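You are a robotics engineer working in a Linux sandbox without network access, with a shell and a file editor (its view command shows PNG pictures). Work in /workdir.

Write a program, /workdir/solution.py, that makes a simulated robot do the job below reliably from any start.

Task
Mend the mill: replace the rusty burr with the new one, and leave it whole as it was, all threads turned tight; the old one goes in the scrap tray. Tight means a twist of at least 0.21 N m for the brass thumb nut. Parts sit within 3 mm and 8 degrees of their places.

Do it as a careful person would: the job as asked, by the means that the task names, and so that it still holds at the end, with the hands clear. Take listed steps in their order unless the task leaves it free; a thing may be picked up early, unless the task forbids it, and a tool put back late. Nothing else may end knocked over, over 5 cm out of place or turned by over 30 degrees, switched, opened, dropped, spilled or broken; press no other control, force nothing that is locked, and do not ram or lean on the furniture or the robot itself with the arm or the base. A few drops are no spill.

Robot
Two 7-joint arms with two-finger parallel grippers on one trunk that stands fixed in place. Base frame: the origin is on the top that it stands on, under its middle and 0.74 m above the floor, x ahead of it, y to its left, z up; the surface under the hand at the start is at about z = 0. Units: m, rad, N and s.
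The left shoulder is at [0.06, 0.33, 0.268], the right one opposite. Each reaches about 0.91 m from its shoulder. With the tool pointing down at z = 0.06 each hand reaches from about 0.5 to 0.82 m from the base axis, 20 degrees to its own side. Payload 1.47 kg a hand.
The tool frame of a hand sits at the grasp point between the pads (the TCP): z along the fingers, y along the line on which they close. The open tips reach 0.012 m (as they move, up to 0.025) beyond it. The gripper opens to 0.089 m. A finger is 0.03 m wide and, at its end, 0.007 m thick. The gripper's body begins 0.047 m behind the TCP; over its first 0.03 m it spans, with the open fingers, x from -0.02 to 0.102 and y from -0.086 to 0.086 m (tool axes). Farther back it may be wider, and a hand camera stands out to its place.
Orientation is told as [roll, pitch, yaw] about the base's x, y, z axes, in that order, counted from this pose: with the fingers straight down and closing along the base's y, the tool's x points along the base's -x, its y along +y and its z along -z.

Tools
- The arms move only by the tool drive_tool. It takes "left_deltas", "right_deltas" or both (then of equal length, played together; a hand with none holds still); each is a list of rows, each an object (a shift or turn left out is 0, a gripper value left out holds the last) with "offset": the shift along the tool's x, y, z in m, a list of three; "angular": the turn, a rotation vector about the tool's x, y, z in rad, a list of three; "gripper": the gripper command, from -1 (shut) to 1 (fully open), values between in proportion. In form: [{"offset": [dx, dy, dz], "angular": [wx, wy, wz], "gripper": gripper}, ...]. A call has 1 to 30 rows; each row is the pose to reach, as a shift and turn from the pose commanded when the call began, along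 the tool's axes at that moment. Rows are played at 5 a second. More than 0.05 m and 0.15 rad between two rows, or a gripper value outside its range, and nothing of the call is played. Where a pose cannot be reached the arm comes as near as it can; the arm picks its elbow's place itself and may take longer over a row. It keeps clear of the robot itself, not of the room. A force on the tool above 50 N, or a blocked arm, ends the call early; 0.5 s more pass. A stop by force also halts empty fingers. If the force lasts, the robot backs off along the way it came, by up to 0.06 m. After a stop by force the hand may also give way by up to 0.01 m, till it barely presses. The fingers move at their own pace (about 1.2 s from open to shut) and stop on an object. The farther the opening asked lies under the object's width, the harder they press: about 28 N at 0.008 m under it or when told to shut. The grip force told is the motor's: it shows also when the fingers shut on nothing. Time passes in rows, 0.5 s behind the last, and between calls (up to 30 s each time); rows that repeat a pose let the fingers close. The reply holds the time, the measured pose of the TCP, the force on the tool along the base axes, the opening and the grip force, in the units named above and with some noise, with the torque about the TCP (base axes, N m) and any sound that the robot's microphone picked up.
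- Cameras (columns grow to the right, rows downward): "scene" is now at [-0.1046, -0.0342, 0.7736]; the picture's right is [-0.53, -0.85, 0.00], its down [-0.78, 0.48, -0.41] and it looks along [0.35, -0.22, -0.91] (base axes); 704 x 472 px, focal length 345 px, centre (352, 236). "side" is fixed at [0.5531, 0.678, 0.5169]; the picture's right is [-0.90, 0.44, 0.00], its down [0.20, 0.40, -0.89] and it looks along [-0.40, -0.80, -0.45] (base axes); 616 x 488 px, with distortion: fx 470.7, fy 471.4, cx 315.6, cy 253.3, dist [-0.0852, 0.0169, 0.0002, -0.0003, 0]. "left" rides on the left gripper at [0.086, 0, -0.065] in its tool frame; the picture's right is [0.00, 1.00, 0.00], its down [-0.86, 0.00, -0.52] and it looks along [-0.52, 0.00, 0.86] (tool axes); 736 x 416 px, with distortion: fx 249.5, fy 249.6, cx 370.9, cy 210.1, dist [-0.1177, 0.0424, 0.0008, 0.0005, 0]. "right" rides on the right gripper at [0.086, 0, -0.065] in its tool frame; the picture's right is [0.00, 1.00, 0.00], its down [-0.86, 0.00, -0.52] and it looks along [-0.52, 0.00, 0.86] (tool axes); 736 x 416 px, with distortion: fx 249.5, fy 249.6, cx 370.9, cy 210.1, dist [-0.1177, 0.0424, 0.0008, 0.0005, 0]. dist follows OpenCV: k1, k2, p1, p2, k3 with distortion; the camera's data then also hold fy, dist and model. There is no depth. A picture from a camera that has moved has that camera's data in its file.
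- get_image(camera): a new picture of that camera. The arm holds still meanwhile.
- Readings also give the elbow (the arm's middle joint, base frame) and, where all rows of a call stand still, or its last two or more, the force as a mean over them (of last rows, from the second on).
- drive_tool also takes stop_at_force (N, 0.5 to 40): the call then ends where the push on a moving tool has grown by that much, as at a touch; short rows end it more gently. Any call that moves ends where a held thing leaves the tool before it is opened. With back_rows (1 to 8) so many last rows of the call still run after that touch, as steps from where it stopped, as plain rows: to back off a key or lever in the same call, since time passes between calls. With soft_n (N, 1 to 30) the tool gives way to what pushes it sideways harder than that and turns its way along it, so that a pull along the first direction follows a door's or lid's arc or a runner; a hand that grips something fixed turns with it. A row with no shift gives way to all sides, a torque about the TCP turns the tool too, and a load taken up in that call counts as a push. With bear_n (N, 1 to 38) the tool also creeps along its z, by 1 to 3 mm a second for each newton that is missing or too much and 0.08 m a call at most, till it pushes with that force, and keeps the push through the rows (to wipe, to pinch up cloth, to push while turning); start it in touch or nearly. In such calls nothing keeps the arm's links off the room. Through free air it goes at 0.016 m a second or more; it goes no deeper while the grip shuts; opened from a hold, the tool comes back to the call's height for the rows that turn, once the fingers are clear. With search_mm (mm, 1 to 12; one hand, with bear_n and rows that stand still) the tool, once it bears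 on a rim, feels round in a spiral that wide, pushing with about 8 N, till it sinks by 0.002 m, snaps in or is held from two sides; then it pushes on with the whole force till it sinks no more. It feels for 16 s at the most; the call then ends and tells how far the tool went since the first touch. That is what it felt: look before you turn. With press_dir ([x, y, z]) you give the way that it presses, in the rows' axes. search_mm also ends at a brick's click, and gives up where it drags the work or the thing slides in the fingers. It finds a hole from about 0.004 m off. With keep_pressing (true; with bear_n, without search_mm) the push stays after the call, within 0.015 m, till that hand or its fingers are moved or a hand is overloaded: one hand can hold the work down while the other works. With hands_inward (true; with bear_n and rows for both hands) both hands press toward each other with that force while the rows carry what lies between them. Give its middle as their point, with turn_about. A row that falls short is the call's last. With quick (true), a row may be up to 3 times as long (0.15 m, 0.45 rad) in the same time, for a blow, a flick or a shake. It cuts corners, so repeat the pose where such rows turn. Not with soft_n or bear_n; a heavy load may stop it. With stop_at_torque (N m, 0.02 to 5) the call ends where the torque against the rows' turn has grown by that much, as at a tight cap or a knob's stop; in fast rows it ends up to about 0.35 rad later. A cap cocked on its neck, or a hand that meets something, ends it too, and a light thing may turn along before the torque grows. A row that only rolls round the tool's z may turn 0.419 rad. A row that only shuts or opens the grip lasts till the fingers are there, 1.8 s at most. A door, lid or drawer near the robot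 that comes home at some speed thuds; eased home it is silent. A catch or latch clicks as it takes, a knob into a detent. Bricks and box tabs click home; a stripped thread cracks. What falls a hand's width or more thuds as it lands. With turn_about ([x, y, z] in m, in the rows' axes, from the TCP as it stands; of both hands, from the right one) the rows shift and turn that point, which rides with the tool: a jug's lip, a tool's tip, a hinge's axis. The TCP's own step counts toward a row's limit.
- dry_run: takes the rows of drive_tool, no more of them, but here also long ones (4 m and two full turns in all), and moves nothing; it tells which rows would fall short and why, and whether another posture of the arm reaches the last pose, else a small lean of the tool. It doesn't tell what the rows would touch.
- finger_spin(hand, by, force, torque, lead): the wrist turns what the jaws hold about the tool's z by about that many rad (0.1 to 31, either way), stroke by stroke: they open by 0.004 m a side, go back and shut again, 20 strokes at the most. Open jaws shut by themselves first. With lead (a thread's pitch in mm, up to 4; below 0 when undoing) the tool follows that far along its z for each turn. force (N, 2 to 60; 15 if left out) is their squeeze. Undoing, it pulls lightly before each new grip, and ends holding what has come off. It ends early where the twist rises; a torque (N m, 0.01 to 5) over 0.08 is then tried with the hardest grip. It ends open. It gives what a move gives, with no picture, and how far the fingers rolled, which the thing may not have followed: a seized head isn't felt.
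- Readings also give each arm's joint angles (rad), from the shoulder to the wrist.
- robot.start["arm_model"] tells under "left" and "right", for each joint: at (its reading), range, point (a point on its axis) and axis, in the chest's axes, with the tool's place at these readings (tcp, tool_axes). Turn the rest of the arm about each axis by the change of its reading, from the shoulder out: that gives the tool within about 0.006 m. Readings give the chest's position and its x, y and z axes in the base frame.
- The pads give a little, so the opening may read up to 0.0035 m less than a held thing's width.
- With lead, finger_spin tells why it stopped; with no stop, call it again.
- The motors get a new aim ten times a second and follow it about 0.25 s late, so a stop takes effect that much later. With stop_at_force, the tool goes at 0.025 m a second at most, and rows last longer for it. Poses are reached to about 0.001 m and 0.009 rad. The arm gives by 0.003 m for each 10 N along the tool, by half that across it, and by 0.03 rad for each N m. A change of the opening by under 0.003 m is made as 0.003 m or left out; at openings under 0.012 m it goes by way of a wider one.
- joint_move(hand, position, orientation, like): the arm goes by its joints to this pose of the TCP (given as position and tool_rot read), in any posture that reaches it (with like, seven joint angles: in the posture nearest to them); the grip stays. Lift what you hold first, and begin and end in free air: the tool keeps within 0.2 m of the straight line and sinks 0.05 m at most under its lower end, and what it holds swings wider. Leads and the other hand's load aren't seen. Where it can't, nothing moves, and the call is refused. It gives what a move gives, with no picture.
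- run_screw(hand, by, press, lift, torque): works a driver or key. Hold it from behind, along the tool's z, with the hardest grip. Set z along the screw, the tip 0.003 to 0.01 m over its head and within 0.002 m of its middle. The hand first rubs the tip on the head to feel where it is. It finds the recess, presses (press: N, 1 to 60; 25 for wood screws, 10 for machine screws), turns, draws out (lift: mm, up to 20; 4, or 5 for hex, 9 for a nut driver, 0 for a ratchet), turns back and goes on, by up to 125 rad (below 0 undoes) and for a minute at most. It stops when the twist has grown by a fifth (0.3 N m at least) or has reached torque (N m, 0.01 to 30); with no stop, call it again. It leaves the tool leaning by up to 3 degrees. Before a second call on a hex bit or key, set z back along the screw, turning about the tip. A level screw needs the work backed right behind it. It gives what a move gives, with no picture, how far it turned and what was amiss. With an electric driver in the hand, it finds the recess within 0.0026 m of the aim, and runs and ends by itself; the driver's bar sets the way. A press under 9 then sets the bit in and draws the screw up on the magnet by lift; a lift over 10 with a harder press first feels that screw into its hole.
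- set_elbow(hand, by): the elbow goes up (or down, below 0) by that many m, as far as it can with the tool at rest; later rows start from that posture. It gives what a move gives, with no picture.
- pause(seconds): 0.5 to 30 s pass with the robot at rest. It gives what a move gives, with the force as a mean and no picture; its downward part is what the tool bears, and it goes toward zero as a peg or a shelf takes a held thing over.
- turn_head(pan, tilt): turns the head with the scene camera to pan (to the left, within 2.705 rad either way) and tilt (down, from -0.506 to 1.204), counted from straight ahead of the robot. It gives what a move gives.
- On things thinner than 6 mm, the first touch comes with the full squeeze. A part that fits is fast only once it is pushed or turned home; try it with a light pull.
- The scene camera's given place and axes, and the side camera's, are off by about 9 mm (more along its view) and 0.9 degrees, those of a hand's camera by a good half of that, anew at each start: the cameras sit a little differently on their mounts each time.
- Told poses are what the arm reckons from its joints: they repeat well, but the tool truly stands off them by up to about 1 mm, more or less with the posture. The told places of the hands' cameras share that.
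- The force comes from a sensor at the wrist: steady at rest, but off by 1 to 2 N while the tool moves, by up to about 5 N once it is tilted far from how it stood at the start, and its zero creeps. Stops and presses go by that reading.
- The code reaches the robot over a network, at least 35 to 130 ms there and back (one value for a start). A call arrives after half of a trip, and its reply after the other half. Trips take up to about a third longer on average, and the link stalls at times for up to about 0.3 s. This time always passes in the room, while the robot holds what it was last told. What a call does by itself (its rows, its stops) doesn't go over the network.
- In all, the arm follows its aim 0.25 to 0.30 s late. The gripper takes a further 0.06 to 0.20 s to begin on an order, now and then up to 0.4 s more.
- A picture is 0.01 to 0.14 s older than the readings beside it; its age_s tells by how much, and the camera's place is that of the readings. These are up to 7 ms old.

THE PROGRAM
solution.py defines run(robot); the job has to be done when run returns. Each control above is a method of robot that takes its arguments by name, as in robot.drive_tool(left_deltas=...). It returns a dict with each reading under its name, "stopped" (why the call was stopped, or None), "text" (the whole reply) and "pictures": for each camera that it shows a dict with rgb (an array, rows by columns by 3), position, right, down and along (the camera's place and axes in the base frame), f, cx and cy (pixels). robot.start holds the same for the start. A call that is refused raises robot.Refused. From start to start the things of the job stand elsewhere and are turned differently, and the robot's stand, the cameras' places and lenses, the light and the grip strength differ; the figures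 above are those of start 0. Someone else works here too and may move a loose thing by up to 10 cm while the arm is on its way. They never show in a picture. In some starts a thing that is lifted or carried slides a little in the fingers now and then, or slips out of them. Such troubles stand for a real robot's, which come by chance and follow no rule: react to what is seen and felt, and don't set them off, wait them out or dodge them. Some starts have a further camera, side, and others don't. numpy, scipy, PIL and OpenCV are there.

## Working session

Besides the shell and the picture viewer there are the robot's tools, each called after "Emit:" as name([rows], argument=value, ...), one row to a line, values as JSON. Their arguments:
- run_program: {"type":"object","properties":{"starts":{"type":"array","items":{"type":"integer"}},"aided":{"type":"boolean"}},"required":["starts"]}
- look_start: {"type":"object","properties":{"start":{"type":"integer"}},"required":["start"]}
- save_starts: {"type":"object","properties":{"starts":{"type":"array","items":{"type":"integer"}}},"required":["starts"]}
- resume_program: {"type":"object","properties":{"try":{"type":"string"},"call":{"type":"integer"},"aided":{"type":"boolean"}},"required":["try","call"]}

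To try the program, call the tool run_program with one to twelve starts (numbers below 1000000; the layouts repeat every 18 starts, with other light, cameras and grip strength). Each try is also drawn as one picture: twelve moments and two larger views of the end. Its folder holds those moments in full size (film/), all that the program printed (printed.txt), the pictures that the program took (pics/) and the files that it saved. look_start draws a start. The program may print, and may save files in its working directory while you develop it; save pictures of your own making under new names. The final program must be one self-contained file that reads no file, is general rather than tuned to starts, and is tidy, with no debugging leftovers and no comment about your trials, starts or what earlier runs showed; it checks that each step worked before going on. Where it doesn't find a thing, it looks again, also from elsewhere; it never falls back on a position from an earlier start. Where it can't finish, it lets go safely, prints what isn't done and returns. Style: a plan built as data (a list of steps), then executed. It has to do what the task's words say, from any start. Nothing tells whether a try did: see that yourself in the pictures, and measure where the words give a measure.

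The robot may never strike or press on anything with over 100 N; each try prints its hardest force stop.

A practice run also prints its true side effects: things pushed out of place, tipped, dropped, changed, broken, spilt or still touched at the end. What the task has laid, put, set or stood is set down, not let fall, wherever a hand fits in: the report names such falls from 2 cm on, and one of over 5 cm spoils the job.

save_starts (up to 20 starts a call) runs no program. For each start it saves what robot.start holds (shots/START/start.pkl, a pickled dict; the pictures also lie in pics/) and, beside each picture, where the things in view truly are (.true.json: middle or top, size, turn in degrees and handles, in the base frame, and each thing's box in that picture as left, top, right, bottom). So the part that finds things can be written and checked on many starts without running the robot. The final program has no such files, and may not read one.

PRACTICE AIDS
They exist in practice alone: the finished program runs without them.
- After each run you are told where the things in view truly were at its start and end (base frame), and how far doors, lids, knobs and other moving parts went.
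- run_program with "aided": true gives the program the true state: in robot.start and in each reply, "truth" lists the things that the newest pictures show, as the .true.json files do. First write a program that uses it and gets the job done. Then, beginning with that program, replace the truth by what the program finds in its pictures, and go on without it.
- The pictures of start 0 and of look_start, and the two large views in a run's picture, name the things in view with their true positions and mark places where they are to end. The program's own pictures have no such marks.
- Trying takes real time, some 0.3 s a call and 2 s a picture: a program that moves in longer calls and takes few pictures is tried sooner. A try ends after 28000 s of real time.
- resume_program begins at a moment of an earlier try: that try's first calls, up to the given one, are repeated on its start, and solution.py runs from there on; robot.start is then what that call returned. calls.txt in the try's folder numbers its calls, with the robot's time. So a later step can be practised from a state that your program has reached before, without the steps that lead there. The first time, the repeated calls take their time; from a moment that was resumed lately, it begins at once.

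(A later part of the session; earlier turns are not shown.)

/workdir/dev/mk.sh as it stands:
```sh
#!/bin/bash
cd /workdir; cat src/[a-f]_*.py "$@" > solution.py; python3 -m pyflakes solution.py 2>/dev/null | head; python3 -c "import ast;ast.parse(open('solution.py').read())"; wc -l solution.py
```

```bash
cd /workdir; grep -v "views_from" runs/033_start243/log.txt | cut -c1-165 | grep -v "is_caught\|set_jaws" | head -130
```

```text
[0] == seat_burr new burr
[279]     recognise new burr (253,-474,21) y-24 t101 err(-2.0,-2.1,1.3,19.3,0.4) credit 0.56 2.9s
[290]     recognise new burr (255,-474,21) y-22 t101 err(-0.7,-1.3,1.3,20.8,0.4) credit 0.50 5.1s
[304]   #21 go/11 p(258.9,-425.0,149.6) tw0.13 ln(-0.20,-0.03) F(-0.2,-0.3,0.2) Tz0.0 w74.9 q3=-0.2 
[304]   #22 pic 7 confirm
[304]     track new burr (255,-474,21) y-21 t101 err(-0.6,-1.7,1.3,21.7,0.4) credit 0.50 0.1s
[308]   #23 touch/17 p(254.1,-440.4,70.6) tw0.22 ln(-0.19,-0.04) F(0.0,-0.2,0.1) Tz0.0 w74.9 q3=-0.3 
[308]   #24 pic 8 confirm
[308]     track new burr (258,-474,21) y-19 t101 err(0.8,-1.4,1.3,23.9,0.4) credit 0.38 0.1s
[310]   #25 touch/9 p(255.5,-440.1,31.0) tw0.25 ln(-0.19,-0.05) F(-0.3,-0.2,0.4) Tz0.0 w74.9 q3=-0.3 
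[314]   #27 touch/6 p(255.1,-440.5,61.0) tw0.25 ln(-0.19,-0.05) F(0.0,0.0,0.0) Tz-0.02 w45.1 q3=-0.3 S 6: the held thing left the tool; the commanded pose is now
[314] !! setback: the part slipped in the fingers
[318]   #30 touch/5 p(254.9,-440.4,81.3) tw0.25 ln(-0.19,-0.05) F(-0.2,-0.2,0.1) Tz-0.02 w50.4 q3=-0.3 
[325]     recognise new burr (252,-465,21) y-26 t101 err(1.2,-3.9,1.3,12.6,0.4) credit 0.40 4.2s
[325]     recognise new burr (258,-334,21) y-155 t101 err(-30.5,100.3,1.3,3.9,0.4) credit 0.19 3.8s
[325]     recognise new burr (252,-464,21) y-26 t101 err(1.7,-3.2,1.3,13.2,0.4) credit 0.40 3.9s
[345]     recognise new burr (252,-463,18) y-23 t100 err(-1.2,-0.9,-0.6,15.7,-1.4) credit 0.36 3.8s
[354]   #51 go/7 p(258.1,-418.2,150.5) tw0.16 ln(-0.17,-0.03) F(-0.1,-0.3,0.3) Tz-0.01 w74.4 q3=-0.2 
[354]   #52 pic 15 confirm
[354]     track new burr (255,-463,21) y-22 t100 err(0.6,-0.9,2.3,16.7,-1.4) credit 0.45 0.2s
[358]   #53 touch/16 p(256.2,-431.2,71.6) tw0.22 ln(-0.17,-0.04) F(0.1,-0.1,0.2) Tz-0.01 w74.4 q3=-0.2 
[358]   #54 pic 16 confirm
[358]     track new burr (255,-462,21) y-23 t100 err(1.0,0.0,2.3,15.6,-1.4) credit 0.39 0.2s
[361]   #55 touch/9 p(256.5,-430.1,31.7) tw0.20 ln(-0.17,-0.03) F(-0.1,-0.1,0.0) Tz-0.02 w74.4 q3=-0.2 
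[365]   #57 touch/6 p(256.8,-430.2,61.9) tw0.20 ln(-0.17,-0.03) F(0.1,0.0,-1.7) Tz-0.02 w57.1 q3=-0.2 
[365]   #58 pic 17 set_down
[365]     track new burr (255,-462,52) y-29 t100 err(1.6,-1.4,2.8,9.7,-1.2) credit 0.40 0.2s
[365]     track new burr (255,-462,52) y-25 t100 err(1.9,-1.5,3.1,13.7,-1.4) credit 0.39 0.1s
[370]   #60 go/19 p(496.0,-553.7,55.4) tw-1.50 ln(-0.01,0.20) F(0.0,0.0,-1.9) Tz0.0 w57.1 q3=-0.2 
[373]   #61 touch/14 p(496.3,-553.9,31.3) tw-1.50 ln(-0.01,0.20) F(-0.1,-0.2,-1.9) Tz0.0 w57.1 q3=-0.2 S 11: the force on the tool changed by as much as was asked;
[376]   #63 release/7 p(510.8,-560.1,149.4) tw-1.50 ln(-0.01,0.20) F(-0.1,-0.1,0.1) Tz0.0 w74.9 q3=-0.3 
[376]   #64 pic 18 confirm
[376]     track new burr (464,-548,21) y-123 t102 err(-1.0,-1.1,1.2,14.7,0.5) credit 0.46 0.1s
[381]   #67 go/14 p(526.3,-575.4,146.6) tw0.07 ln(-0.02,0.30) F(-0.3,-0.3,0.1) Tz-0.01 w40.8 q3=-0.1 
[381]   #68 pic 19 confirm
[381]     track new burr (466,-547,21) y-123 t102 err(0.9,-0.2,1.2,15.2,0.5) credit 0.51 0.2s
[386]   #69 touch/16 p(507.2,-564.5,69.8) tw0.08 ln(-0.02,0.30) F(-0.1,-0.1,-0.2) Tz0.0 w40.8 q3=-0.1 
[386]   #70 pic 20 confirm
[386]     track new burr (467,-547,21) y-123 t102 err(1.7,0.1,1.2,15.1,0.5) credit 0.46 0.1s
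[388]   #71 touch/9 p(508.0,-564.5,30.1) tw0.08 ln(-0.02,0.30) F(-0.2,-0.3,0.2) Tz-0.01 w40.8 q3=-0.1 
[391]   #73 touch/6 p(507.6,-564.3,60.5) tw0.08 ln(-0.02,0.29) F(0.0,-0.2,-1.8) Tz-0.01 w22.1 q3=-0.1 
[391]   #74 pic 21 set_down
[391]     track new burr (469,-548,56) y-125 t105 err(3.8,-0.8,3.4,12.3,4.1) credit 0.42 0.1s
[397]   #76 go/22 p(504.8,-568.8,73.2) tw1.50 ln(1.18,-0.06) F(-0.3,0.0,-2.1) Tz-0.03 w22.1 q3=0.4 
[400]   #77 touch/14 p(504.8,-569.1,52.6) tw1.50 ln(1.18,-0.06) F(-0.2,-0.2,-0.1) Tz0.0 w22.1 q3=0.4 S 10: the force on the tool changed by as much as was asked;
[403]   #79 release/7 p(465.7,-632.7,122.4) tw1.65 ln(1.17,0.11) F(-0.4,-0.2,-0.5) Tz-0.01 w39.6 q3=0.4 
[403]   #80 pic 22 confirm
[403]     track new burr (508,-560,0) y33 t0 err(-0.7,2.0,-0.5,-0.1,0.0) credit 0.71 0.2s
[408]   #81 go/23 p(395.1,-581.3,378.8) tw-0.00 ln(-0.00,-0.00) F(-0.1,-0.3,0.1) Tz0.0 w39.6 q3=0.4 
[410]   #82 straighten/0 p(396.7,-581.2,379.6) tw-0.00 ln(-0.00,-0.00) F(0.0,-0.1,0.2) Tz0.0 w39.6 q3=-0.0 
[413]   #85 go/8 p(508.6,-559.5,176.2) tw0.00 ln(-0.00,0.00) F(0.0,-0.1,-0.1) Tz0.0 w39.6 q3=0.0 
[413]   #86 pic 23 confirm
[413]     track new burr (509,-561,0) y34 t0 err(0.0,0.8,-0.5,0.5,0.0) credit 0.65 0.2s
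[417]   #87 touch/17 p(508.9,-561.1,96.0) tw0.00 ln(-0.00,0.00) F(-0.2,-0.2,0.1) Tz0.01 w39.6 q3=0.0 
[417]   #88 pic 24 confirm
[417]     track new burr (510,-561,0) y35 t0 err(1.0,0.9,-0.5,2.2,0.0) credit 0.62 0.2s
[420]   #89 touch/9 p(509.3,-561.3,55.8) tw0.00 ln(-0.00,0.00) F(0.0,0.0,0.2) Tz0.01 w39.6 q3=0.0 
[423]   #91 touch/6 p(510.1,-561.7,86.6) tw0.00 ln(-0.00,0.00) F(-0.2,-0.4,-2.0) Tz0.0 w23.3 q3=0.0 
[428]   #92 go/20 p(218.3,-236.7,232.8) tw0.46 ln(-0.00,0.00) F(0.1,-0.3,-1.9) Tz0.01 w22.3 q3=0.2 
[428]   #93 pic 25 hover
[428]     track new burr (217,-238,175) y125 t1 err(-1.3,-0.1,-0.0,0.4,-0.3) credit 0.54 0.1s
[428]     track new burr (216,-238,175) y125 t0 err(-1.4,0.0,-0.2,0.4,-0.9) credit 0.52 0.0s
[428]     track mill (217,-236,0) y-60 t0 err(-1.5,-0.2,0.0,-0.4,0.0) credit 0.65 0.1s
[429]   #94 line/1 p(219.7,-234.9,234.0) tw0.35 ln(-0.00,0.00) F(0.0,-0.3,-1.8) Tz0.0 w22.3 q3=0.3 
[436]   #95 touch/30 p(219.2,-235.0,151.6) tw0.36 ln(-0.00,0.00) F(-0.3,-0.3,-1.8) Tz0.0 w22.1 q3=0.3 S 30: the force on the tool changed by as much as was asked;
[439]   #97 release/8 p(219.2,-234.8,271.3) tw0.35 ln(-0.00,0.00) F(-0.4,-0.4,-0.2) Tz0.0 w40.1 q3=0.2 
[440]   #98 line/2 p(219.1,-235.3,200.1) tw0.36 ln(-0.00,0.00) F(-0.1,-0.2,-0.1) Tz0.0 w40.1 q3=0.3 
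[440]   #99 pic 26 confirm
[440]     track mill (217,-236,0) y-60 t0 err(-1.5,0.0,0.0,-0.4,0.0) credit 0.64 0.2s
[440]     track new burr (218,-236,94) y119 t0 err(-1.1,-0.1,-0.4,0.1,0.0) credit 0.45 0.1s
[440] == seat_crank
[445]   #102 go/15 p(198.8,23.2,145.8) tw1.38 ln(-0.01,-0.00) F(0.1,-0.3,0.1) Tz0.0 w50.9 q3=0.6 
[445]   #103 pic 27 confirm
[445]     track crank (197,23,0) y-33 t0 err(-2.7,-0.0,0.1,0.2,0.0) credit 0.77 0.2s
[450]   #104 touch/17 p(197.5,22.3,66.4) tw1.37 ln(-0.01,-0.00) F(-0.4,-0.1,0.0) Tz0.01 w50.9 q3=0.6 
[450]   #105 pic 28 confirm
[450]     track crank (198,23,0) y-33 t0 err(-2.5,0.1,0.1,0.1,0.0) credit 0.70 0.2s
[452]   #106 touch/9 p(198.2,22.2,26.2) tw1.37 ln(-0.01,-0.00) F(-0.2,-0.3,0.1) Tz0.01 w50.9 q3=0.5 
[456]   #108 touch/6 p(198.0,22.7,56.4) tw1.37 ln(-0.01,-0.00) F(-0.1,-0.2,0.0) Tz0.0 w0.5 q3=0.6 S 6: the held thing left the tool; the commanded pose is now
[456] !! setback: the part slipped in the fingers
[467]     recognise crank (196,21,-1) y-23 t1 err(-1.9,-0.7,-1.7,0.2,0.6) credit 0.68 7.4s
[482]   #122 go/23 p(196.3,21.8,154.6) tw1.29 ln(0.00,-0.00) F(0.1,-0.2,0.1) Tz0.0 w49.9 q3=0.6 
[484]   #123 go/3 p(196.0,21.0,146.8) tw1.55 ln(0.01,0.00) F(-0.2,-0.3,0.2) Tz0.0 w49.9 q3=0.5 
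[484]   #124 pic 32 confirm
[484]     track crank (195,22,0) y-23 t0 err(-3.0,-0.2,0.1,0.0,0.0) credit 0.78 0.2s
[488]   #125 touch/17 p(195.1,21.7,66.3) tw1.54 ln(0.00,-0.00) F(-0.3,-0.3,0.2) Tz0.01 w49.9 q3=0.6 
[488]   #126 pic 33 confirm
[488]     track crank (195,22,0) y-23 t0 err(-3.0,0.1,0.1,0.0,0.0) credit 0.68 0.2s
[490]   #127 touch/9 p(195.4,22.4,26.7) tw1.54 ln(0.00,-0.00) F(0.0,-0.1,0.4) Tz0.0 w49.9 q3=0.5 
[494]   #129 touch/6 p(194.9,22.2,56.3) tw1.53 ln(-0.00,0.00) F(-0.1,-0.4,-1.1) Tz-0.01 w33.1 q3=0.6 
[497]   #130 go/14 p(216.9,-236.7,203.1) tw1.54 ln(0.01,-0.00) F(0.0,0.0,-1.1) Tz0.01 w33.1 q3=0.1 
[497]   #131 pic 34 hover
[497]     track crank (218,-239,174) y-61 t0 err(-0.9,-1.3,-1.0,-0.0,0.3) credit 0.40 0.1s
[497]     track crank (217,-239,174) y-61 t0 err(-1.1,-1.0,-0.9,-0.1,0.2) credit 0.40 0.0s
[497]     track mill (217,-236,0) y-60 t0 err(-2.3,0.3,0.0,-0.3,0.0) credit 0.66 0.1s
[498]   #132 line/1 p(215.5,-234.3,205.3) tw1.52 ln(0.01,-0.00) F(-0.2,-0.3,-1.0) Tz0.0 w33.1 q3=0.1 
[499]   #133 line/1 p(216.2,-233.3,206.0) tw1.52 ln(0.01,-0.00) F(-0.1,-0.3,-1.1) Tz0.0 w33.1 q3=0.1 
[502]   #134 touch/15 p(216.5,-233.1,178.6) tw1.52 ln(0.01,-0.00) F(-0.4,-0.6,0.2) Tz0.0 w33.1 q3=0.2 S 12: the force on the tool changed by as much as was asked;
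[508]   #135 lower/3 p(217.8,-235.1,167.6) tw1.54 ln(0.01,-0.00) F(0.0,-0.5,0.2) Tz0.0 w33.1 q3=0.1 S 3: it sank and bears again, or is held from two sides; the
[509]   #136 touch/2 p(217.8,-235.0,167.6) tw1.53 ln(0.01,-0.00) F(-0.4,-0.8,0.7) Tz0.0 w33.1 q3=0.1 S 2: the force on the tool changed by as much as was asked; 
[513]   #137 seat_crank/16 p(217.6,-235.1,167.6) tw1.54 ln(0.01,-0.00) F(0.1,-0.1,0.2) Tz0.0 w33.1 q3=0.1 
[516]   #139 release/7 p(217.7,-235.3,287.3) tw1.54 ln(0.01,-0.01) F(-0.2,-0.4,0.3) Tz0.0 w50.9 q3=0.1 
[516]   #140 pic 35 confirm
[516]     track mill (217,-236,0) y-60 t0 err(-2.0,-0.1,-0.0,-0.5,0.0) credit 0.66 0.1s
[516]     track crank (217,-235,142) y-61 t5 err(-2.5,0.6,0.4,-0.0,0.3) credit 0.66 0.1s
[516] == start_nut
[523]   #143 go/22 p(287.3,-583.1,168.3) tw0.08 ln(0.01,-0.00) F(-0.2,-0.2,0.1) Tz0.0 w47.5 q3=-0.1 
[524]   #144 go/4 p(247.0,-640.2,146.1) tw-0.12 ln(0.01,0.00) F(-0.1,-0.4,0.1) Tz0.0 w47.5 q3=-0.1 
[524]   #145 pic 36 confirm
[524]     track thumb nut (248,-639,0) y44 t0 err(-0.4,1.1,-0.4,0.0,0.0) credit 0.76 0.1s
[528]   #146 touch/17 p(247.5,-638.7,66.4) tw-0.12 ln(0.01,0.00) F(-0.3,-0.2,0.4) Tz0.0 w47.5 q3=-0.1 
[528]   #147 pic 37 confirm
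[528]     track thumb nut (249,-639,0) y45 t0 err(0.9,0.7,-0.4,0.0,0.0) credit 0.77 0.1s
[531]   #148 touch/9 p(248.7,-639.1,26.0) tw-0.12 ln(0.01,0.00) F(-0.2,-0.3,0.1) Tz0.0 w47.5 q3=-0.1 
[534]   #150 touch/6 p(249.0,-639.0,56.2) tw-0.12 ln(0.01,-0.00) F(-0.1,-0.4,-0.7) Tz0.0 w29.3 q3=-0.2 
[540]   #151 go/23 p(306.0,-332.7,231.2) tw1.70 ln(0.00,0.00) F(0.1,-0.6,-0.3) Tz0.0 w29.3 q3=0.0 
[543]   #152 go/13 p(216.6,-235.2,203.1) tw2.70 ln(-0.00,-0.00) F(0.4,-0.3,-0.3) Tz0.0 w29.3 q3=-0.0 
[543]   #153 pic 38 hover
[543]     track thumb nut (217,-236,177) y-63 t0 err(-1.5,-0.9,1.1,0.0,-0.8) credit 0.87 0.1s
[543]     track thumb nut (217,-236,177) y-63 t0 err(-1.5,-0.9,1.0,0.0,-0.8) credit 0.86 0.0s
[543]     track mill (217,-237,0) y-60 t0 err(-1.7,-0.9,-0.0,-0.4,0.0) credit 0.60 0.1s
[544]   #154 line/1 p(217.6,-235.9,203.8) tw2.68 ln(-0.00,-0.00) F(-0.2,-0.5,-0.4) Tz0.0 w29.3 q3=-0.0 
[546]   #155 touch/6 p(217.8,-236.4,188.7) tw2.69 ln(-0.01,0.00) F(0.2,0.1,0.3) Tz-0.02 w29.3 q3=-0.0 S 6: the force on the tool changed by as much as was asked; 
[548]   #156 offer_nut/5 p(217.8,-236.4,188.6) tw2.69 ln(-0.01,0.00) F(-0.7,-0.4,2.9) Tz-0.01 w29.3 q3=-0.0 
[552]   #157 offer_nut/20 p(218.0,-235.4,187.7) tw-0.02 ln(0.01,-0.01) F(1.4,4.4,2.9) Tz0.03 w29.3 q3=0.5 
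[557]   #158 offer_nut/20 p(217.0,-236.3,187.2) tw-2.71 ln(-0.00,-0.00) F(1.6,7.6,2.1) Tz0.02 w29.3 q3=0.7 
[563]   #161 release/7 p(215.7,-238.1,310.0) tw-2.71 ln(-0.01,0.00) F(0.1,-0.3,-0.1) Tz0.0 w47.3 q3=0.5 
[563] == tighten
[569]   #164 go/21 p(217.3,-236.5,308.0) tw0.02 ln(-0.01,0.00) F(-0.1,-0.3,0.2) Tz0.0 w47.3 q3=0.2 
[569]   #165 pic 39 confirm
```

View /workdir/runs/033_start243/film.png

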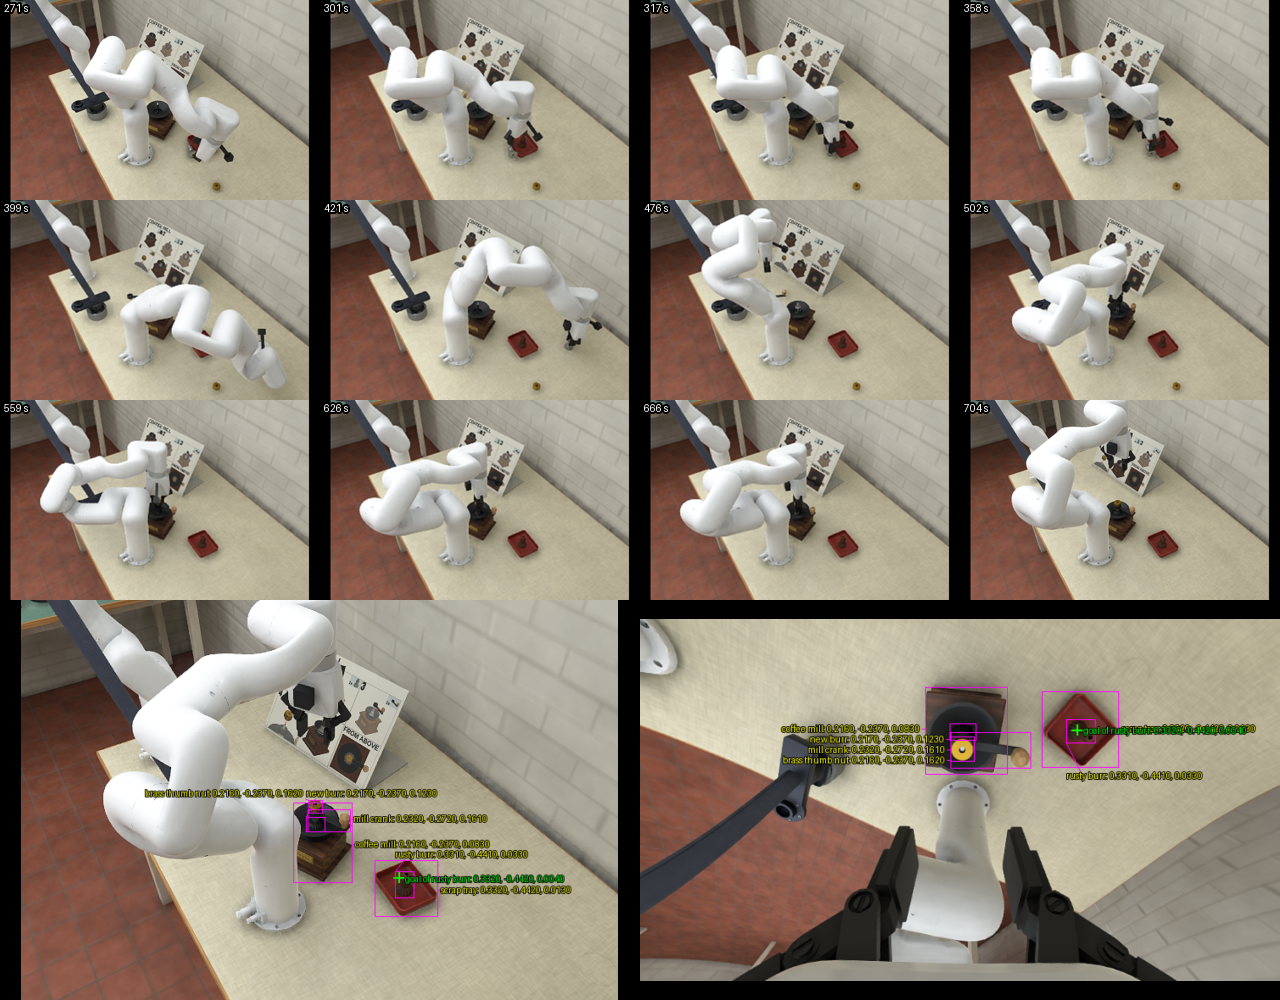

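```bash
cd /workdir; awk '/== tighten/{f=1} f' runs/033_start243/log.txt | cut -c1-165 | grep -v "set_jaws"; cat dev/yaws.py | head -20; python3 dev/yaws.py 030 2>&1 | tail -15
```

```text
[563] == tighten
[569]   #164 go/21 p(217.3,-236.5,308.0) tw0.02 ln(-0.01,0.00) F(-0.1,-0.3,0.2) Tz0.0 w47.3 q3=0.2 
[569]   #165 pic 39 confirm
[569]     track mill (218,-237,0) y-60 t0 err(-0.3,-0.7,-0.0,-0.1,0.0) credit 0.71 0.1s
[569]     track thumb nut (217,-237,159) y-16 t0 err(-1.0,-0.7,-1.8,0.0,0.0) credit 0.70 0.0s
[573]   #166 touch/17 p(217.3,-236.9,225.6) tw0.02 ln(-0.01,0.00) F(-0.1,-0.3,0.1) Tz0.0 w47.3 q3=0.2 
[573]   #167 pic 40 confirm
[573]     track mill (218,-236,0) y-60 t0 err(-0.3,-0.2,-0.0,-0.2,0.0) credit 0.67 0.2s
[573]     track thumb nut (217,-236,160) y-17 t0 err(-0.8,-0.1,-0.7,0.0,0.0) credit 0.70 0.0s
[576]   #168 touch/8 p(217.4,-236.8,186.1) tw0.02 ln(-0.01,0.00) F(-0.2,-0.2,0.2) Tz0.0 w47.3 q3=0.2 
[580]   #171 roll/7 p(217.7,-237.3,186.8) tw2.70 ln(-0.00,-0.00) F(-0.2,-0.2,-0.1) Tz-0.01 w39.6 q3=-0.4 
[581]   #172 line/1 p(217.3,-237.3,186.4) tw2.71 ln(-0.01,0.00) F(0.0,-0.3,0.2) Tz0.0 w39.6 q3=-0.4 
[587]   #174 roll/14 p(217.0,-236.3,185.4) tw-2.70 ln(-0.00,0.01) F(-3.6,1.6,1.8) Tz0.03 w29.5 q3=0.7 
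[592]   #176 roll/14 p(217.6,-237.3,185.8) tw2.72 ln(-0.00,0.00) F(0.0,-0.3,-0.2) Tz0.0 w39.6 q3=-0.4 
[593]   #177 line/1 p(217.7,-237.6,185.5) tw2.73 ln(-0.00,0.00) F(0.2,-0.2,0.1) Tz0.0 w39.6 q3=-0.4 
[598]   #179 roll/14 p(217.2,-236.5,184.2) tw-2.67 ln(-0.00,0.00) F(-0.8,0.5,0.6) Tz0.02 w29.5 q3=0.7 
[603]   #181 roll/14 p(218.2,-237.6,185.1) tw2.70 ln(-0.01,0.00) F(0.1,-0.1,0.3) Tz-0.01 w39.6 q3=-0.4 
[604]   #182 line/1 p(217.8,-237.6,184.8) tw2.71 ln(-0.01,0.00) F(0.1,-0.3,-0.1) Tz0.0 w39.6 q3=-0.4 
[609]   #184 roll/14 p(217.4,-236.9,183.5) tw-2.70 ln(-0.00,0.01) F(-0.6,0.4,0.1) Tz0.02 w29.3 q3=0.7 
[614]   #186 roll/14 p(217.5,-237.7,183.3) tw2.70 ln(-0.00,-0.00) F(-0.3,-0.3,0.1) Tz-0.01 w40.1 q3=-0.4 
[615]   #187 line/1 p(217.4,-237.7,183.3) tw2.71 ln(-0.00,-0.00) F(0.1,-0.4,0.2) Tz0.0 w40.1 q3=-0.4 
[626]   #189 roll/30 p(219.6,-238.6,182.4) tw-0.81 ln(-0.01,0.00) F(5.4,-5.0,0.4) Tz0.04 w29.5 q3=0.4 
[630]   #190 roll/16 p(217.2,-238.4,181.9) tw-2.69 ln(-0.01,0.01) F(-2.4,-2.9,2.2) Tz0.04 w29.3 q3=0.7 
[635]   #192 roll/14 p(217.8,-237.2,181.7) tw2.70 ln(-0.01,0.01) F(0.0,-0.5,0.1) Tz0.0 w40.3 q3=-0.4 
[636]   #193 line/1 p(217.6,-237.2,181.9) tw2.71 ln(-0.01,0.00) F(0.1,-0.2,0.2) Tz0.0 w40.3 q3=-0.4 
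[646]   #195 roll/30 p(218.9,-238.0,181.1) tw-0.81 ln(-0.02,-0.00) F(6.0,-4.4,0.0) Tz0.0 w29.5 q3=0.4 
[650]   #196 roll/16 p(217.1,-238.5,180.5) tw-2.68 ln(-0.01,0.01) F(-3.6,-5.2,2.2) Tz0.04 w29.5 q3=0.7 
[655]   #198 roll/14 p(217.4,-237.4,180.8) tw2.70 ln(-0.01,-0.00) F(0.0,-0.5,0.6) Tz0.0 w39.6 q3=-0.4 
[656]   #199 line/1 p(216.9,-234.5,181.1) tw2.69 ln(-0.01,-0.00) F(0.0,-0.5,0.1) Tz0.0 w39.6 q3=-0.4 
[666]   #201 roll/30 p(216.3,-237.2,180.2) tw-0.82 ln(-0.01,0.01) F(-0.4,-8.5,2.7) Tz0.04 w29.5 q3=0.4 
[670]   #202 roll/16 p(215.9,-236.9,180.2) tw-2.71 ln(-0.00,0.02) F(-6.6,-5.5,3.6) Tz0.06 w29.5 q3=0.7 
[675]   #204 roll/14 p(217.4,-235.2,180.0) tw2.70 ln(-0.01,0.01) F(0.2,-0.3,0.3) Tz0.0 w40.1 q3=-0.4 
[676]   #205 line/1 p(217.8,-236.6,181.1) tw2.71 ln(-0.01,0.01) F(-0.1,-0.4,0.0) Tz0.0 w40.1 q3=-0.4 
[678]   #207 roll/30 p(217.9,-237.9,181.2) tw2.66 ln(-0.01,0.00) F(0.9,-1.1,-0.2) Tz-0.06 w29.3 q3=-0.4 S 3: the torque grew by the amount asked; the commanded pose
[681]   #209 roll/5 p(217.6,-237.9,181.0) tw1.00 ln(-0.01,0.01) F(-0.4,-0.4,0.0) Tz0.0 w40.3 q3=0.0 
[682]   #210 line/1 p(216.9,-236.7,181.3) tw0.99 ln(-0.00,0.00) F(-0.1,-0.3,0.0) Tz0.0 w40.3 q3=-0.0 
[690]   #212 roll/25 p(216.1,-236.8,180.7) tw0.73 ln(-0.00,0.00) F(0.2,0.0,0.3) Tz-0.07 w29.5 q3=0.1 S 14: the torque grew by the amount asked; the commanded pos
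[692]   #214 roll/1 p(216.3,-237.0,180.7) tw1.00 ln(0.00,0.01) F(0.1,-0.5,0.2) Tz0.0 w39.6 q3=-0.0 
[693]   #215 line/1 p(217.9,-236.9,180.7) tw1.00 ln(0.00,0.01) F(-0.1,-0.4,0.2) Tz0.0 w39.6 q3=-0.0 
[697]   #217 roll/25 p(216.0,-237.0,180.4) tw0.87 ln(0.00,0.01) F(0.9,-0.2,0.1) Tz-0.14 w28.8 q3=0.0 S 8: the torque grew by the amount asked; the commanded pose
[700]   #219 line/2 p(215.8,-237.1,239.5) tw0.86 ln(0.00,0.01) F(0.2,-0.4,-0.1) Tz-0.01 w49.9 q3=0.0 
[700] == inspect
[702]   #220 go/7 p(217.3,-237.3,239.6) tw0.01 ln(0.00,0.00) F(0.0,-0.3,0.1) Tz0.0 w50.4 q3=0.2 
[702]   #221 pic 41 confirm
[702]     track mill (216,-238,0) y-65 t0 err(-0.1,-0.7,-0.0,0.1,0.0) credit 0.67 0.1s
[702]     track crank (216,-237,140) y-67 t0 err(-1.2,0.2,0.1,-0.1,0.5) credit 0.62 0.1s
[702]   #222 pic 42 confirm
[702]     track mill (216,-238,0) y-65 t0 err(-0.2,-0.7,-0.0,0.1,0.0) credit 0.66 0.1s
[702]     track thumb nut (216,-237,154) y-19 t0 err(-0.3,-0.4,0.3,0.0,0.0) credit 0.69 0.0s
[702] == withdraw
[704]   #223 go/5 p(217.8,-237.9,380.3) tw0.01 ln(0.00,0.00) F(-0.1,-0.3,0.0) Tz-0.01 w49.9 q3=0.1 
import sys, glob, pickle, re
for d in sorted(g for r in sys.argv[1:] for g in glob.glob(f'/workdir/runs/{r}_start*')):
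    t = open(d + '/log.txt').read(); out = []
    seg = t[t.find('== seat_crank'):]; step = ''
    for line in seg.split('\n'):
        if '== ' in line: step = line.split('== ')[1][:3]
        m = re.search(r'pic (\d+) (\w+)', line)
        if m and m[2] in ('confirm', 'hover'):
            tr = {x['name']: x for x in pickle.load(open(glob.glob(f'{d}/x_{int(m[1]):03d}_*.pkl')[0], 'rb'))['truth'] or []}
            if {'coffee mill', 'mill crank', 'new burr'} <= set(tr) and abs(tr['mill crank']['centre'][2] - 0.16) < 0.005:
                w = lambda a, p: (a + p / 2) % p - p / 2
                out.append(f"{step}:{w(tr['mill crank']['yaw'] - tr['coffee mill']['yaw'], 360):.0f}/{w(tr['new burr']['yaw'] - tr['coffee mill']['yaw'], 60):.0f}")
    print(d[-3:], ' '.join(out))
243 sea:3/3 sta:3/3 sta:3/3 sta:3/3 tig:3/3 tig:3/3 ins:4/3 ins:4/3
244 sea:1/1 sta:1/1 sta:1/1 sta:1/1 sta:1/1 sta:1/1 sta:1/1 sta:1/1 tig:1/1 tig:1/1 ins:-1/1 ins:-1/1
245 sea:1/1 sta:1/1 sta:1/1 sta:1/1 tig:1/1 tig:1/1 ins:-1/1 ins:-1/1
246 sea:0/0 sta:0/0 sta:0/0 sta:0/0 sta:0/0 sta:0/0 sta:0/0 sta:0/0 sta:0/0 sta:0/0 tig:0/0 tig:0/0 ins:-2/-1 ins:-2/-1
247 sea:4/4 sta:4/4 sta:4/4 sta:4/4 tig:3/3 tig:3/3 ins:5/3 ins:5/3
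248 sea:1/1 sta:1/1 sta:1/1 sta:1/1 sta:1/1 sta:1/1 sta:1/1 tig:1/1 tig:1/1 ins:-1/1 ins:-1/1
249 sea:2/2 sta:2/2 sta:2/2 sta:2/2 tig:2/2 tig:2/2 ins:0/2 ins:0/2
250 sea:1/1 sta:1/1 sta:1/1 sta:1/1 tig:1/1 tig:1/1 ins:-1/1 ins:-1/1
251 sea:1/1 sta:1/1 sta:1/1 sta:1/1 tig:1/1 tig:1/1 ins:1/0 ins:1/0
252 sea:1/1 sta:1/1 sta:1/1 sta:1/1 tig:2/2 tig:2/2 ins:0/2 ins:0/2
253 sea:2/2 sta:2/2 sta:2/2 sta:2/2 tig:2/2 tig:2/2 ins:0/2 ins:0/2
254 sea:3/3 sta:3/3 sta:3/3 sta:3/3 tig:3/3 tig:3/3 ins:4/3 ins:4/3
```

```bash
cd /workdir; for d in runs/029_start* runs/030_start*; do echo -n "$(basename $d) "; grep "track mill" $d/log.txt | sed -n '1p;$p' | awk '{printf "%s %s   ", $4, $5}'; grep -c . $d/printed.txt; done; cat dev/stats.py | head -30; grep -n "tight\|twist" runs/033_start243/printed.txt; ls runs/033_start243 | grep -v x_
```

```text
029_start231 (229,60,0) y-105   (229,61,-0) y-105   2
029_start232 (375,-207,0) y-93   (375,-207,0) y-93   2
029_start233 (220,80,0) y-45   (220,80,0) y-45   2
029_start234 (198,-70,0) y-46   (197,-71,0) y-46   2
029_start235 (292,72,0) y-88   (293,72,0) y-88   4
029_start236 (383,-267,0) y-77   (380,-268,0) y-76   2
029_start237 (188,15,0) y-92   (187,16,0) y-92   3
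029_start238 (136,-149,-0) y-41   (135,-149,0) y-41   2
029_start239 (313,-211,0) y-142   (313,-211,0) y-143   3
029_start240 (320,-196,0) y-102   (319,-196,0) y-102   3
029_start241 (309,-104,0) y-75   (308,-103,0) y-75   2
029_start242 (118,-129,0) y-100   (118,-130,0) y-100   3
030_start243 (218,-237,0) y-61   (221,-237,0) y-62   2
030_start244 (220,-151,0) y-85   (220,-152,0) y-85   5
030_start245 (217,80,-0) y-68   (216,81,-0) y-69   2
030_start246 (252,68,0) y-48   (252,68,0) y-49   5
030_start247 (214,-30,0) y-98   (213,-29,0) y-97   2
030_start248 (214,-78,0) y-72   (214,-77,0) y-72   3
030_start249 (229,61,0) y-105   (230,61,-0) y-106   2
030_start250 (375,-208,0) y-93   (375,-208,-0) y-93   2
030_start251 (220,79,0) y-45   (220,79,0) y-44   2
030_start252 (198,-71,0) y-46   (198,-71,0) y-47   2
030_start253 (292,72,0) y-88   (292,72,0) y-88   2
030_start254 (383,-268,0) y-77   (383,-268,0) y-77   2
import sys, glob, re
for d in sorted(glob.glob(f'/workdir/runs/{sys.argv[1]}_start*')):
    L = open(d + '/log.txt').read().split('\n'); txt = '\n'.join(L)
    tight = txt[txt.rfind('== tighten'):]
    tz = [float(x) for x in re.findall(r'roll/\d+ .*? Tz(-?[\d.]+) .*torque', tight)]
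    F = max(sum(float(x) ** 2 for x in m) ** .5 for m in re.findall(r' F\((-?[\d.]+),(-?[\d.]+),(-?[\d.]+)\)', txt))
    cr = [(float(c), n) for n, c in re.findall(r'track (\w+ ?\w*) \(.*credit ([\d.]+)', txt)]
    feel = len(re.findall(r' lower/', txt)); offers = len(re.findall(r' offer_nut/5', txt))
    print(d[-3:], 'Tz', tz[-2:], 'Fmax %.0f' % F, 'feels', feel, 'offers', offers, 'low credits', sorted(cr)[:3])
calls.txt
film
film.png
log.txt
pics
printed.txt
solution.py
state_inspect.pkl
state_seat_burr.pkl
state_seat_crank.pkl
state_start_nut.pkl
state_tighten.pkl
state_withdraw.pkl
```

```bash
cd /workdir; dev/mk.sh dev/hooks.py; awk 'length>120' src/*.py | head; cat dev/sum.sh
```

```text
1674 solution.py
#!/bin/bash
# short summary of a run batch
for d in /workdir/runs/$1_start*; do echo "#### $d"; grep -E '^\[[0-9]+\] (!!|Traceback)|Error|recognise' $d/log.txt | cut -c1-170; done
```

Emit:
run_program(starts=[255,256,257,258,259,260,261,262,263,264,265,266], aided=true)

```text
start 255: the program ran to its end; ended at 489 s after 237 calls; force stops 0; side effects: none; picture: runs/034_start255/film.png
truly, at the start (base frame, m): coffee mill middle [0.188, 0.016, 0.083], turned -92.0 degrees; new burr middle [0.308, -0.008, 0.029], turned 117.0 degrees; mill crank middle [0.187, -0.023, 0.161], turned -92.0 degrees; brass thumb nut middle [0.188, 0.016, 0.162], turned -92.0 degrees; rusty burr middle [0.188, 0.016, 0.123], turned -92.0 degrees; scrap top [0.336, -0.176, 0.004], turned -146.0 degrees; scrap tray middle [0.336, -0.176, 0.013], turned -146.0 degrees
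truly, at the end (base frame, m): coffee mill middle [0.188, 0.016, 0.083], turned -92.0 degrees; new burr middle [0.188, 0.016, 0.123], turned 149.0 degrees; mill crank middle [0.188, -0.023, 0.161], turned -90.0 degrees; brass thumb nut middle [0.188, 0.016, 0.162], turned -155.0 degrees; rusty burr middle [0.339, -0.176, 0.033], turned -128.0 degrees; scrap top [0.336, -0.176, 0.004], turned -146.0 degrees; leaflet middle [0.546, 0.463, 0.133], turned -88.0 degrees; scrap tray middle [0.336, -0.176, 0.013], turned -146.0 degrees
[489] The mill is mended.
t=489 pics=34 cpu=30 mem=298

start 256: the program ran to its end; ended at 1004 s after 824 calls; force stops 0; side effects: none; picture: runs/034_start256/film.png
truly, at the start (base frame, m): coffee mill middle [0.135, -0.149, 0.083], turned -41.0 degrees; new burr middle [0.364, -0.373, 0.029], turned 16.0 degrees; mill crank middle [0.165, -0.174, 0.161], turned -41.0 degrees; brass thumb nut middle [0.135, -0.149, 0.162], turned -41.0 degrees; rusty burr middle [0.135, -0.149, 0.123], turned -41.0 degrees; scrap top [0.309, -0.474, 0.004], turned 175.0 degrees; scrap tray middle [0.309, -0.474, 0.013], turned 175.0 degrees; leaflet middle [0.531, 0.166, 0.133], turned -99.0 degrees
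truly, at the end (base frame, m): coffee mill middle [0.135, -0.149, 0.083], turned -40.0 degrees; new burr middle [0.135, -0.149, 0.123], turned 79.0 degrees; mill crank middle [0.165, -0.175, 0.158], turned -41.0 degrees; brass thumb nut middle [0.13, -0.37, 0.009], turned 57.0 degrees; rusty burr middle [0.311, -0.474, 0.033], turned -142.0 degrees; scrap top [0.309, -0.474, 0.004], turned 175.0 degrees; scrap tray middle [0.309, -0.474, 0.013], turned 175.0 degrees
[169] setback: the part slipped in the fingers
[233] setback: the part slipped in the fingers
[628] setback: the new burr does not go down
[711] setback: the arm cannot get there
[743] setback: the arm cannot get there
[774] setback: the fingers did not get hold of the thumb nut
[803] setback: the arm cannot get there
[833] setback: the arm cannot get there
[864] setback: the fingers did not get hold of the thumb nut
[894] setback: the arm cannot get there
[933] setback: the fingers did not get hold of the thumb nut
[968] setback: the arm cannot get there
[1000] setback: the fingers did not get hold of the thumb nut
[1004] Not done: start the thumb nut on its thread; screw the thumb nut tight; check that the mil
t=1004 pics=135 cpu=354 mem=329

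start 257: the program ran to its end; ended at 651 s after 331 calls; force stops 0; side effects: none; picture: runs/034_start257/film.png
truly, at the start (base frame, m): coffee mill middle [0.313, -0.21, 0.083], turned -142.0 degrees; new burr middle [0.257, -0.413, 0.029], turned 84.0 degrees; mill crank middle [0.283, -0.234, 0.161], turned -142.0 degrees; brass thumb nut middle [0.313, -0.21, 0.162], turned -142.0 degrees; rusty burr middle [0.313, -0.21, 0.123], turned -142.0 degrees; scrap top [0.29, -0.54, 0.004], turned -90.0 degrees; leaflet middle [0.583, -0.025, 0.133], turned -83.0 degrees; scrap tray middle [0.29, -0.54, 0.013], turned -90.0 degrees
truly, at the end (base frame, m): coffee mill middle [0.313, -0.21, 0.083], turned -142.0 degrees; new burr middle [0.314, -0.21, 0.123], turned 98.0 degrees; mill crank middle [0.284, -0.234, 0.161], turned -141.0 degrees; brass thumb nut middle [0.313, -0.21, 0.162], turned 61.0 degrees; rusty burr middle [0.291, -0.539, 0.033], turned 161.0 degrees; scrap top [0.29, -0.541, 0.004], turned -90.0 degrees; leaflet middle [0.583, -0.025, 0.133], turned -83.0 degrees
[332] setback: the part slipped in the fingers
[418] setback: the part slipped in the fingers
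[651] The mill is mended.
t=651 pics=59 cpu=63 mem=291

start 258: the program ran to its end; ended at 456 s after 224 calls; force stops 0; side effects: none; picture: runs/034_start258/film.png
truly, at the start (base frame, m): coffee mill middle [0.32, -0.196, 0.083], turned -103.0 degrees; new burr middle [0.4, -0.402, 0.029], turned -144.0 degrees; mill crank middle [0.311, -0.234, 0.161], turned -103.0 degrees; brass thumb nut middle [0.32, -0.196, 0.162], turned -103.0 degrees; rusty burr middle [0.32, -0.196, 0.123], turned -103.0 degrees; scrap top [0.263, -0.446, 0.004], turned 125.0 degrees; scrap tray middle [0.263, -0.446, 0.013], turned 125.0 degrees; leaflet middle [0.598, 0.012, 0.133], turned -85.0 degrees
truly, at the end (base frame, m): coffee mill middle [0.32, -0.196, 0.083], turned -103.0 degrees; new burr middle [0.32, -0.196, 0.123], turned -103.0 degrees; mill crank middle [0.31, -0.233, 0.161], turned -105.0 degrees; brass thumb nut middle [0.32, -0.196, 0.162], turned -116.0 degrees; rusty burr middle [0.263, -0.447, 0.033], turned -165.0 degrees; scrap top [0.263, -0.446, 0.004], turned 125.0 degrees
[456] The mill is mended.
t=456 pics=34 cpu=30 mem=294

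start 259: the program ran to its end; ended at 703 s after 354 calls; force stops 0; side effects: none; picture: runs/034_start259/film.png
truly, at the start (base frame, m): coffee mill middle [0.309, -0.104, 0.083], turned -75.0 degrees; new burr middle [0.368, -0.341, 0.029], turned 75.0 degrees; mill crank middle [0.318, -0.141, 0.161], turned -75.0 degrees; brass thumb nut middle [0.309, -0.104, 0.162], turned -75.0 degrees; rusty burr middle [0.309, -0.104, 0.123], turned -75.0 degrees; scrap top [0.34, -0.49, 0.004], turned -90.0 degrees; scrap tray middle [0.34, -0.49, 0.013], turned -90.0 degrees
truly, at the end (base frame, m): coffee mill middle [0.308, -0.103, 0.083], turned -74.0 degrees; new burr middle [0.308, -0.103, 0.123], turned -15.0 degrees; mill crank middle [0.319, -0.139, 0.161], turned -73.0 degrees; brass thumb nut middle [0.308, -0.103, 0.162], turned 11.0 degrees; rusty burr middle [0.343, -0.489, 0.033], turned -46.0 degrees; scrap top [0.34, -0.49, 0.004], turned -90.0 degrees
[170] setback: the part slipped in the fingers
[278] setback: the part slipped in the fingers
[386] setback: the part slipped in the fingers
[443] setback: the part slipped in the fingers
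[703] The mill is mended.
t=703 pics=66 cpu=86 mem=299

start 260: the program ran to its end; ended at 468 s after 234 calls; force stops 0; side effects: none; picture: runs/034_start260/film.png
truly, at the start (base frame, m): coffee mill middle [0.118, -0.13, 0.083], turned -100.0 degrees; new burr middle [0.25, -0.256, 0.029], turned 115.0 degrees; mill crank middle [0.111, -0.168, 0.161], turned -100.0 degrees; brass thumb nut middle [0.118, -0.13, 0.162], turned -100.0 degrees; rusty burr middle [0.118, -0.13, 0.123], turned -100.0 degrees; scrap top [0.24, -0.39, 0.004], turned -90.0 degrees; scrap tray middle [0.24, -0.39, 0.013], turned -90.0 degrees; leaflet middle [0.519, 0.301, 0.133], turned -86.0 degrees
truly, at the end (base frame, m): coffee mill middle [0.117, -0.132, 0.083], turned -102.0 degrees; new burr middle [0.117, -0.131, 0.123], turned -162.0 degrees; mill crank middle [0.108, -0.168, 0.161], turned -104.0 degrees; brass thumb nut middle [0.117, -0.132, 0.162], turned -100.0 degrees; rusty burr middle [0.24, -0.387, 0.033], turned 180.0 degrees; scrap top [0.24, -0.39, 0.004], turned -90.0 degrees
[468] The mill is mended.
t=468 pics=34 cpu=32 mem=302

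start 261: the program ran to its end; ended at 502 s after 248 calls; force stops 0; side effects: none; picture: runs/034_start261/film.png
truly, at the start (base frame, m): coffee mill middle [0.219, -0.236, 0.083], turned -60.0 degrees; new burr middle [0.184, -0.436, 0.029], turned 61.0 degrees; mill crank middle [0.238, -0.27, 0.161], turned -60.0 degrees; brass thumb nut middle [0.219, -0.236, 0.162], turned -60.0 degrees; rusty burr middle [0.219, -0.236, 0.123], turned -60.0 degrees; scrap top [0.33, -0.442, 0.004], turned 84.0 degrees; leaflet middle [0.487, 0.098, 0.133], turned -78.0 degrees; scrap tray middle [0.33, -0.442, 0.013], turned 84.0 degrees
truly, at the end (base frame, m): coffee mill middle [0.218, -0.236, 0.083], turned -60.0 degrees; new burr middle [0.218, -0.236, 0.123], turned 180.0 degrees; mill crank middle [0.238, -0.269, 0.161], turned -59.0 degrees; brass thumb nut middle [0.218, -0.236, 0.162], turned -56.0 degrees; rusty burr middle [0.334, -0.442, 0.033], turned -113.0 degrees; scrap top [0.33, -0.442, 0.004], turned 84.0 degrees; scrap tray middle [0.33, -0.442, 0.013], turned 84.0 degrees
[502] The mill is mended.
t=502 pics=38 cpu=32 mem=288

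start 262: the program ran to its end; ended at 485 s after 236 calls; force stops 0; side effects: none; picture: runs/034_start262/film.png
truly, at the start (base frame, m): coffee mill middle [0.22, -0.151, 0.083], turned -85.0 degrees; new burr middle [0.297, -0.397, 0.029], turned -163.0 degrees; mill crank middle [0.224, -0.19, 0.161], turned -85.0 degrees; brass thumb nut middle [0.22, -0.151, 0.162], turned -85.0 degrees; rusty burr middle [0.22, -0.151, 0.123], turned -85.0 degrees; scrap top [0.396, -0.268, 0.004], turned 124.0 degrees; leaflet middle [0.618, 0.124, 0.133], turned -110.0 degrees; scrap tray middle [0.396, -0.268, 0.013], turned 124.0 degrees
truly, at the end (base frame, m): coffee mill middle [0.221, -0.15, 0.083], turned -86.0 degrees; new burr middle [0.221, -0.15, 0.123], turned -86.0 degrees; mill crank middle [0.222, -0.189, 0.161], turned -88.0 degrees; brass thumb nut middle [0.221, -0.15, 0.162], turned -164.0 degrees; rusty burr middle [0.397, -0.271, 0.033], turned -124.0 degrees; scrap top [0.396, -0.268, 0.004], turned 124.0 degrees; scrap tray middle [0.396, -0.268, 0.013], turned 124.0 degrees
[485] The mill is mended.
t=485 pics=34 cpu=31 mem=301

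start 263: the program ran to its end; ended at 539 s after 257 calls; force stops 0; side effects: none; picture: runs/034_start263/film.png
truly, at the start (base frame, m): coffee mill middle [0.217, 0.079, 0.083], turned -68.0 degrees; new burr middle [0.141, -0.188, 0.029], turned -163.0 degrees; mill crank middle [0.232, 0.043, 0.161], turned -68.0 degrees; brass thumb nut middle [0.217, 0.079, 0.162], turned -68.0 degrees; rusty burr middle [0.217, 0.079, 0.123], turned -68.0 degrees; scrap top [0.352, -0.096, 0.004], turned 99.0 degrees; scrap tray middle [0.352, -0.096, 0.013], turned 99.0 degrees; leaflet middle [0.565, 0.382, 0.133], turned -104.0 degrees
truly, at the end (base frame, m): coffee mill middle [0.217, 0.08, 0.083], turned -68.0 degrees; new burr middle [0.217, 0.08, 0.123], turned -128.0 degrees; mill crank middle [0.23, 0.043, 0.161], turned -70.0 degrees; brass thumb nut middle [0.217, 0.08, 0.162], turned -128.0 degrees; rusty burr middle [0.353, -0.095, 0.033], turned -96.0 degrees; scrap top [0.352, -0.096, 0.004], turned 99.0 degrees; scrap tray middle [0.352, -0.096, 0.013], turned 99.0 degrees
[534] setback: the crank is not in its place
[539] The mill is mended.
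t=539 pics=39 cpu=32 mem=302

start 264: the program ran to its end; ended at 482 s after 248 calls; force stops 0; side effects: none; picture: runs/034_start264/film.png
truly, at the start (base frame, m): coffee mill middle [0.251, 0.067, 0.083], turned -48.0 degrees; new burr middle [0.387, 0.093, 0.029], turned -99.0 degrees; mill crank middle [0.277, 0.038, 0.161], turned -48.0 degrees; brass thumb nut middle [0.251, 0.067, 0.162], turned -48.0 degrees; rusty burr middle [0.251, 0.067, 0.123], turned -48.0 degrees; scrap top [0.34, -0.14, 0.004], turned -90.0 degrees; scrap tray middle [0.34, -0.14, 0.013], turned -90.0 degrees; leaflet middle [0.493, 0.463, 0.133], turned -97.0 degrees
truly, at the end (base frame, m): coffee mill middle [0.251, 0.067, 0.083], turned -48.0 degrees; new burr middle [0.251, 0.068, 0.123], turned -49.0 degrees; mill crank middle [0.275, 0.038, 0.161], turned -51.0 degrees; brass thumb nut middle [0.251, 0.067, 0.162], turned -55.0 degrees; rusty burr middle [0.342, -0.139, 0.033], turned -79.0 degrees; scrap top [0.34, -0.14, 0.004], turned -90.0 degrees; leaflet middle [0.493, 0.463, 0.133], turned -97.0 degrees; scrap tray middle [0.34, -0.14, 0.013], turned -90.0 degrees
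[269] setback: the part slipped in the fingers
[482] The mill is mended.
t=482 pics=39 cpu=41 mem=294

start 265: the program ran to its end; ended at 526 s after 257 calls; force stops 0; side effects: none; picture: runs/034_start265/film.png
truly, at the start (base frame, m): coffee mill middle [0.214, -0.029, 0.083], turned -98.0 degrees; new burr middle [0.171, -0.249, 0.029], turned -81.0 degrees; mill crank middle [0.208, -0.067, 0.161], turned -98.0 degrees; brass thumb nut middle [0.214, -0.029, 0.162], turned -98.0 degrees; rusty burr middle [0.214, -0.029, 0.123], turned -98.0 degrees; scrap top [0.24, -0.49, 0.004], turned -90.0 degrees; leaflet middle [0.479, 0.213, 0.133], turned -90.0 degrees
truly, at the end (base frame, m): coffee mill middle [0.214, -0.029, 0.083], turned -98.0 degrees; new burr middle [0.214, -0.03, 0.123], turned -38.0 degrees; mill crank middle [0.21, -0.068, 0.161], turned -96.0 degrees; brass thumb nut middle [0.214, -0.029, 0.162], turned -166.0 degrees; rusty burr middle [0.242, -0.489, 0.033], turned 162.0 degrees; scrap top [0.24, -0.49, 0.004], turned -90.0 degrees
[267] setback: the new burr is not where it was
[526] The mill is mended.
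t=526 pics=39 cpu=39 mem=304

start 266: the program ran to its end; ended at 896 s after 457 calls; force stops 0; side effects: none; picture: runs/034_start266/film.png
truly, at the start (base frame, m): coffee mill middle [0.213, -0.078, 0.083], turned -72.0 degrees; new burr middle [0.086, -0.193, 0.029], turned 90.0 degrees; mill crank middle [0.225, -0.115, 0.161], turned -72.0 degrees; brass thumb nut middle [0.213, -0.078, 0.162], turned -72.0 degrees; rusty burr middle [0.213, -0.078, 0.123], turned -72.0 degrees; scrap top [0.262, -0.276, 0.004], turned 92.0 degrees; leaflet middle [0.487, 0.189, 0.133], turned -102.0 degrees; scrap tray middle [0.262, -0.276, 0.013], turned 92.0 degrees
truly, at the end (base frame, m): coffee mill middle [0.215, -0.077, 0.083], turned -73.0 degrees; new burr middle [0.216, -0.077, 0.123], turned -73.0 degrees; mill crank middle [0.225, -0.114, 0.161], turned -75.0 degrees; brass thumb nut middle [0.215, -0.077, 0.163], turned -132.0 degrees; rusty burr middle [0.264, -0.277, 0.033], turned -121.0 degrees; scrap top [0.262, -0.275, 0.004], turned 92.0 degrees; scrap tray middle [0.262, -0.275, 0.013], turned 92.0 degrees
[278] setback: the part slipped in the fingers
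[335] setback: the fingers did not get hold of the new burr
[377] setback: the fingers did not get hold of the new burr
[418] setback: the fingers did not get hold of the new burr
[463] setback: the fingers did not get hold of the new burr
[510] setback: the fingers did not get hold of the new burr
[569] setback: the part slipped in the fingers
[896] The mill is mended.
t=896 pics=96 cpu=167 mem=300
```

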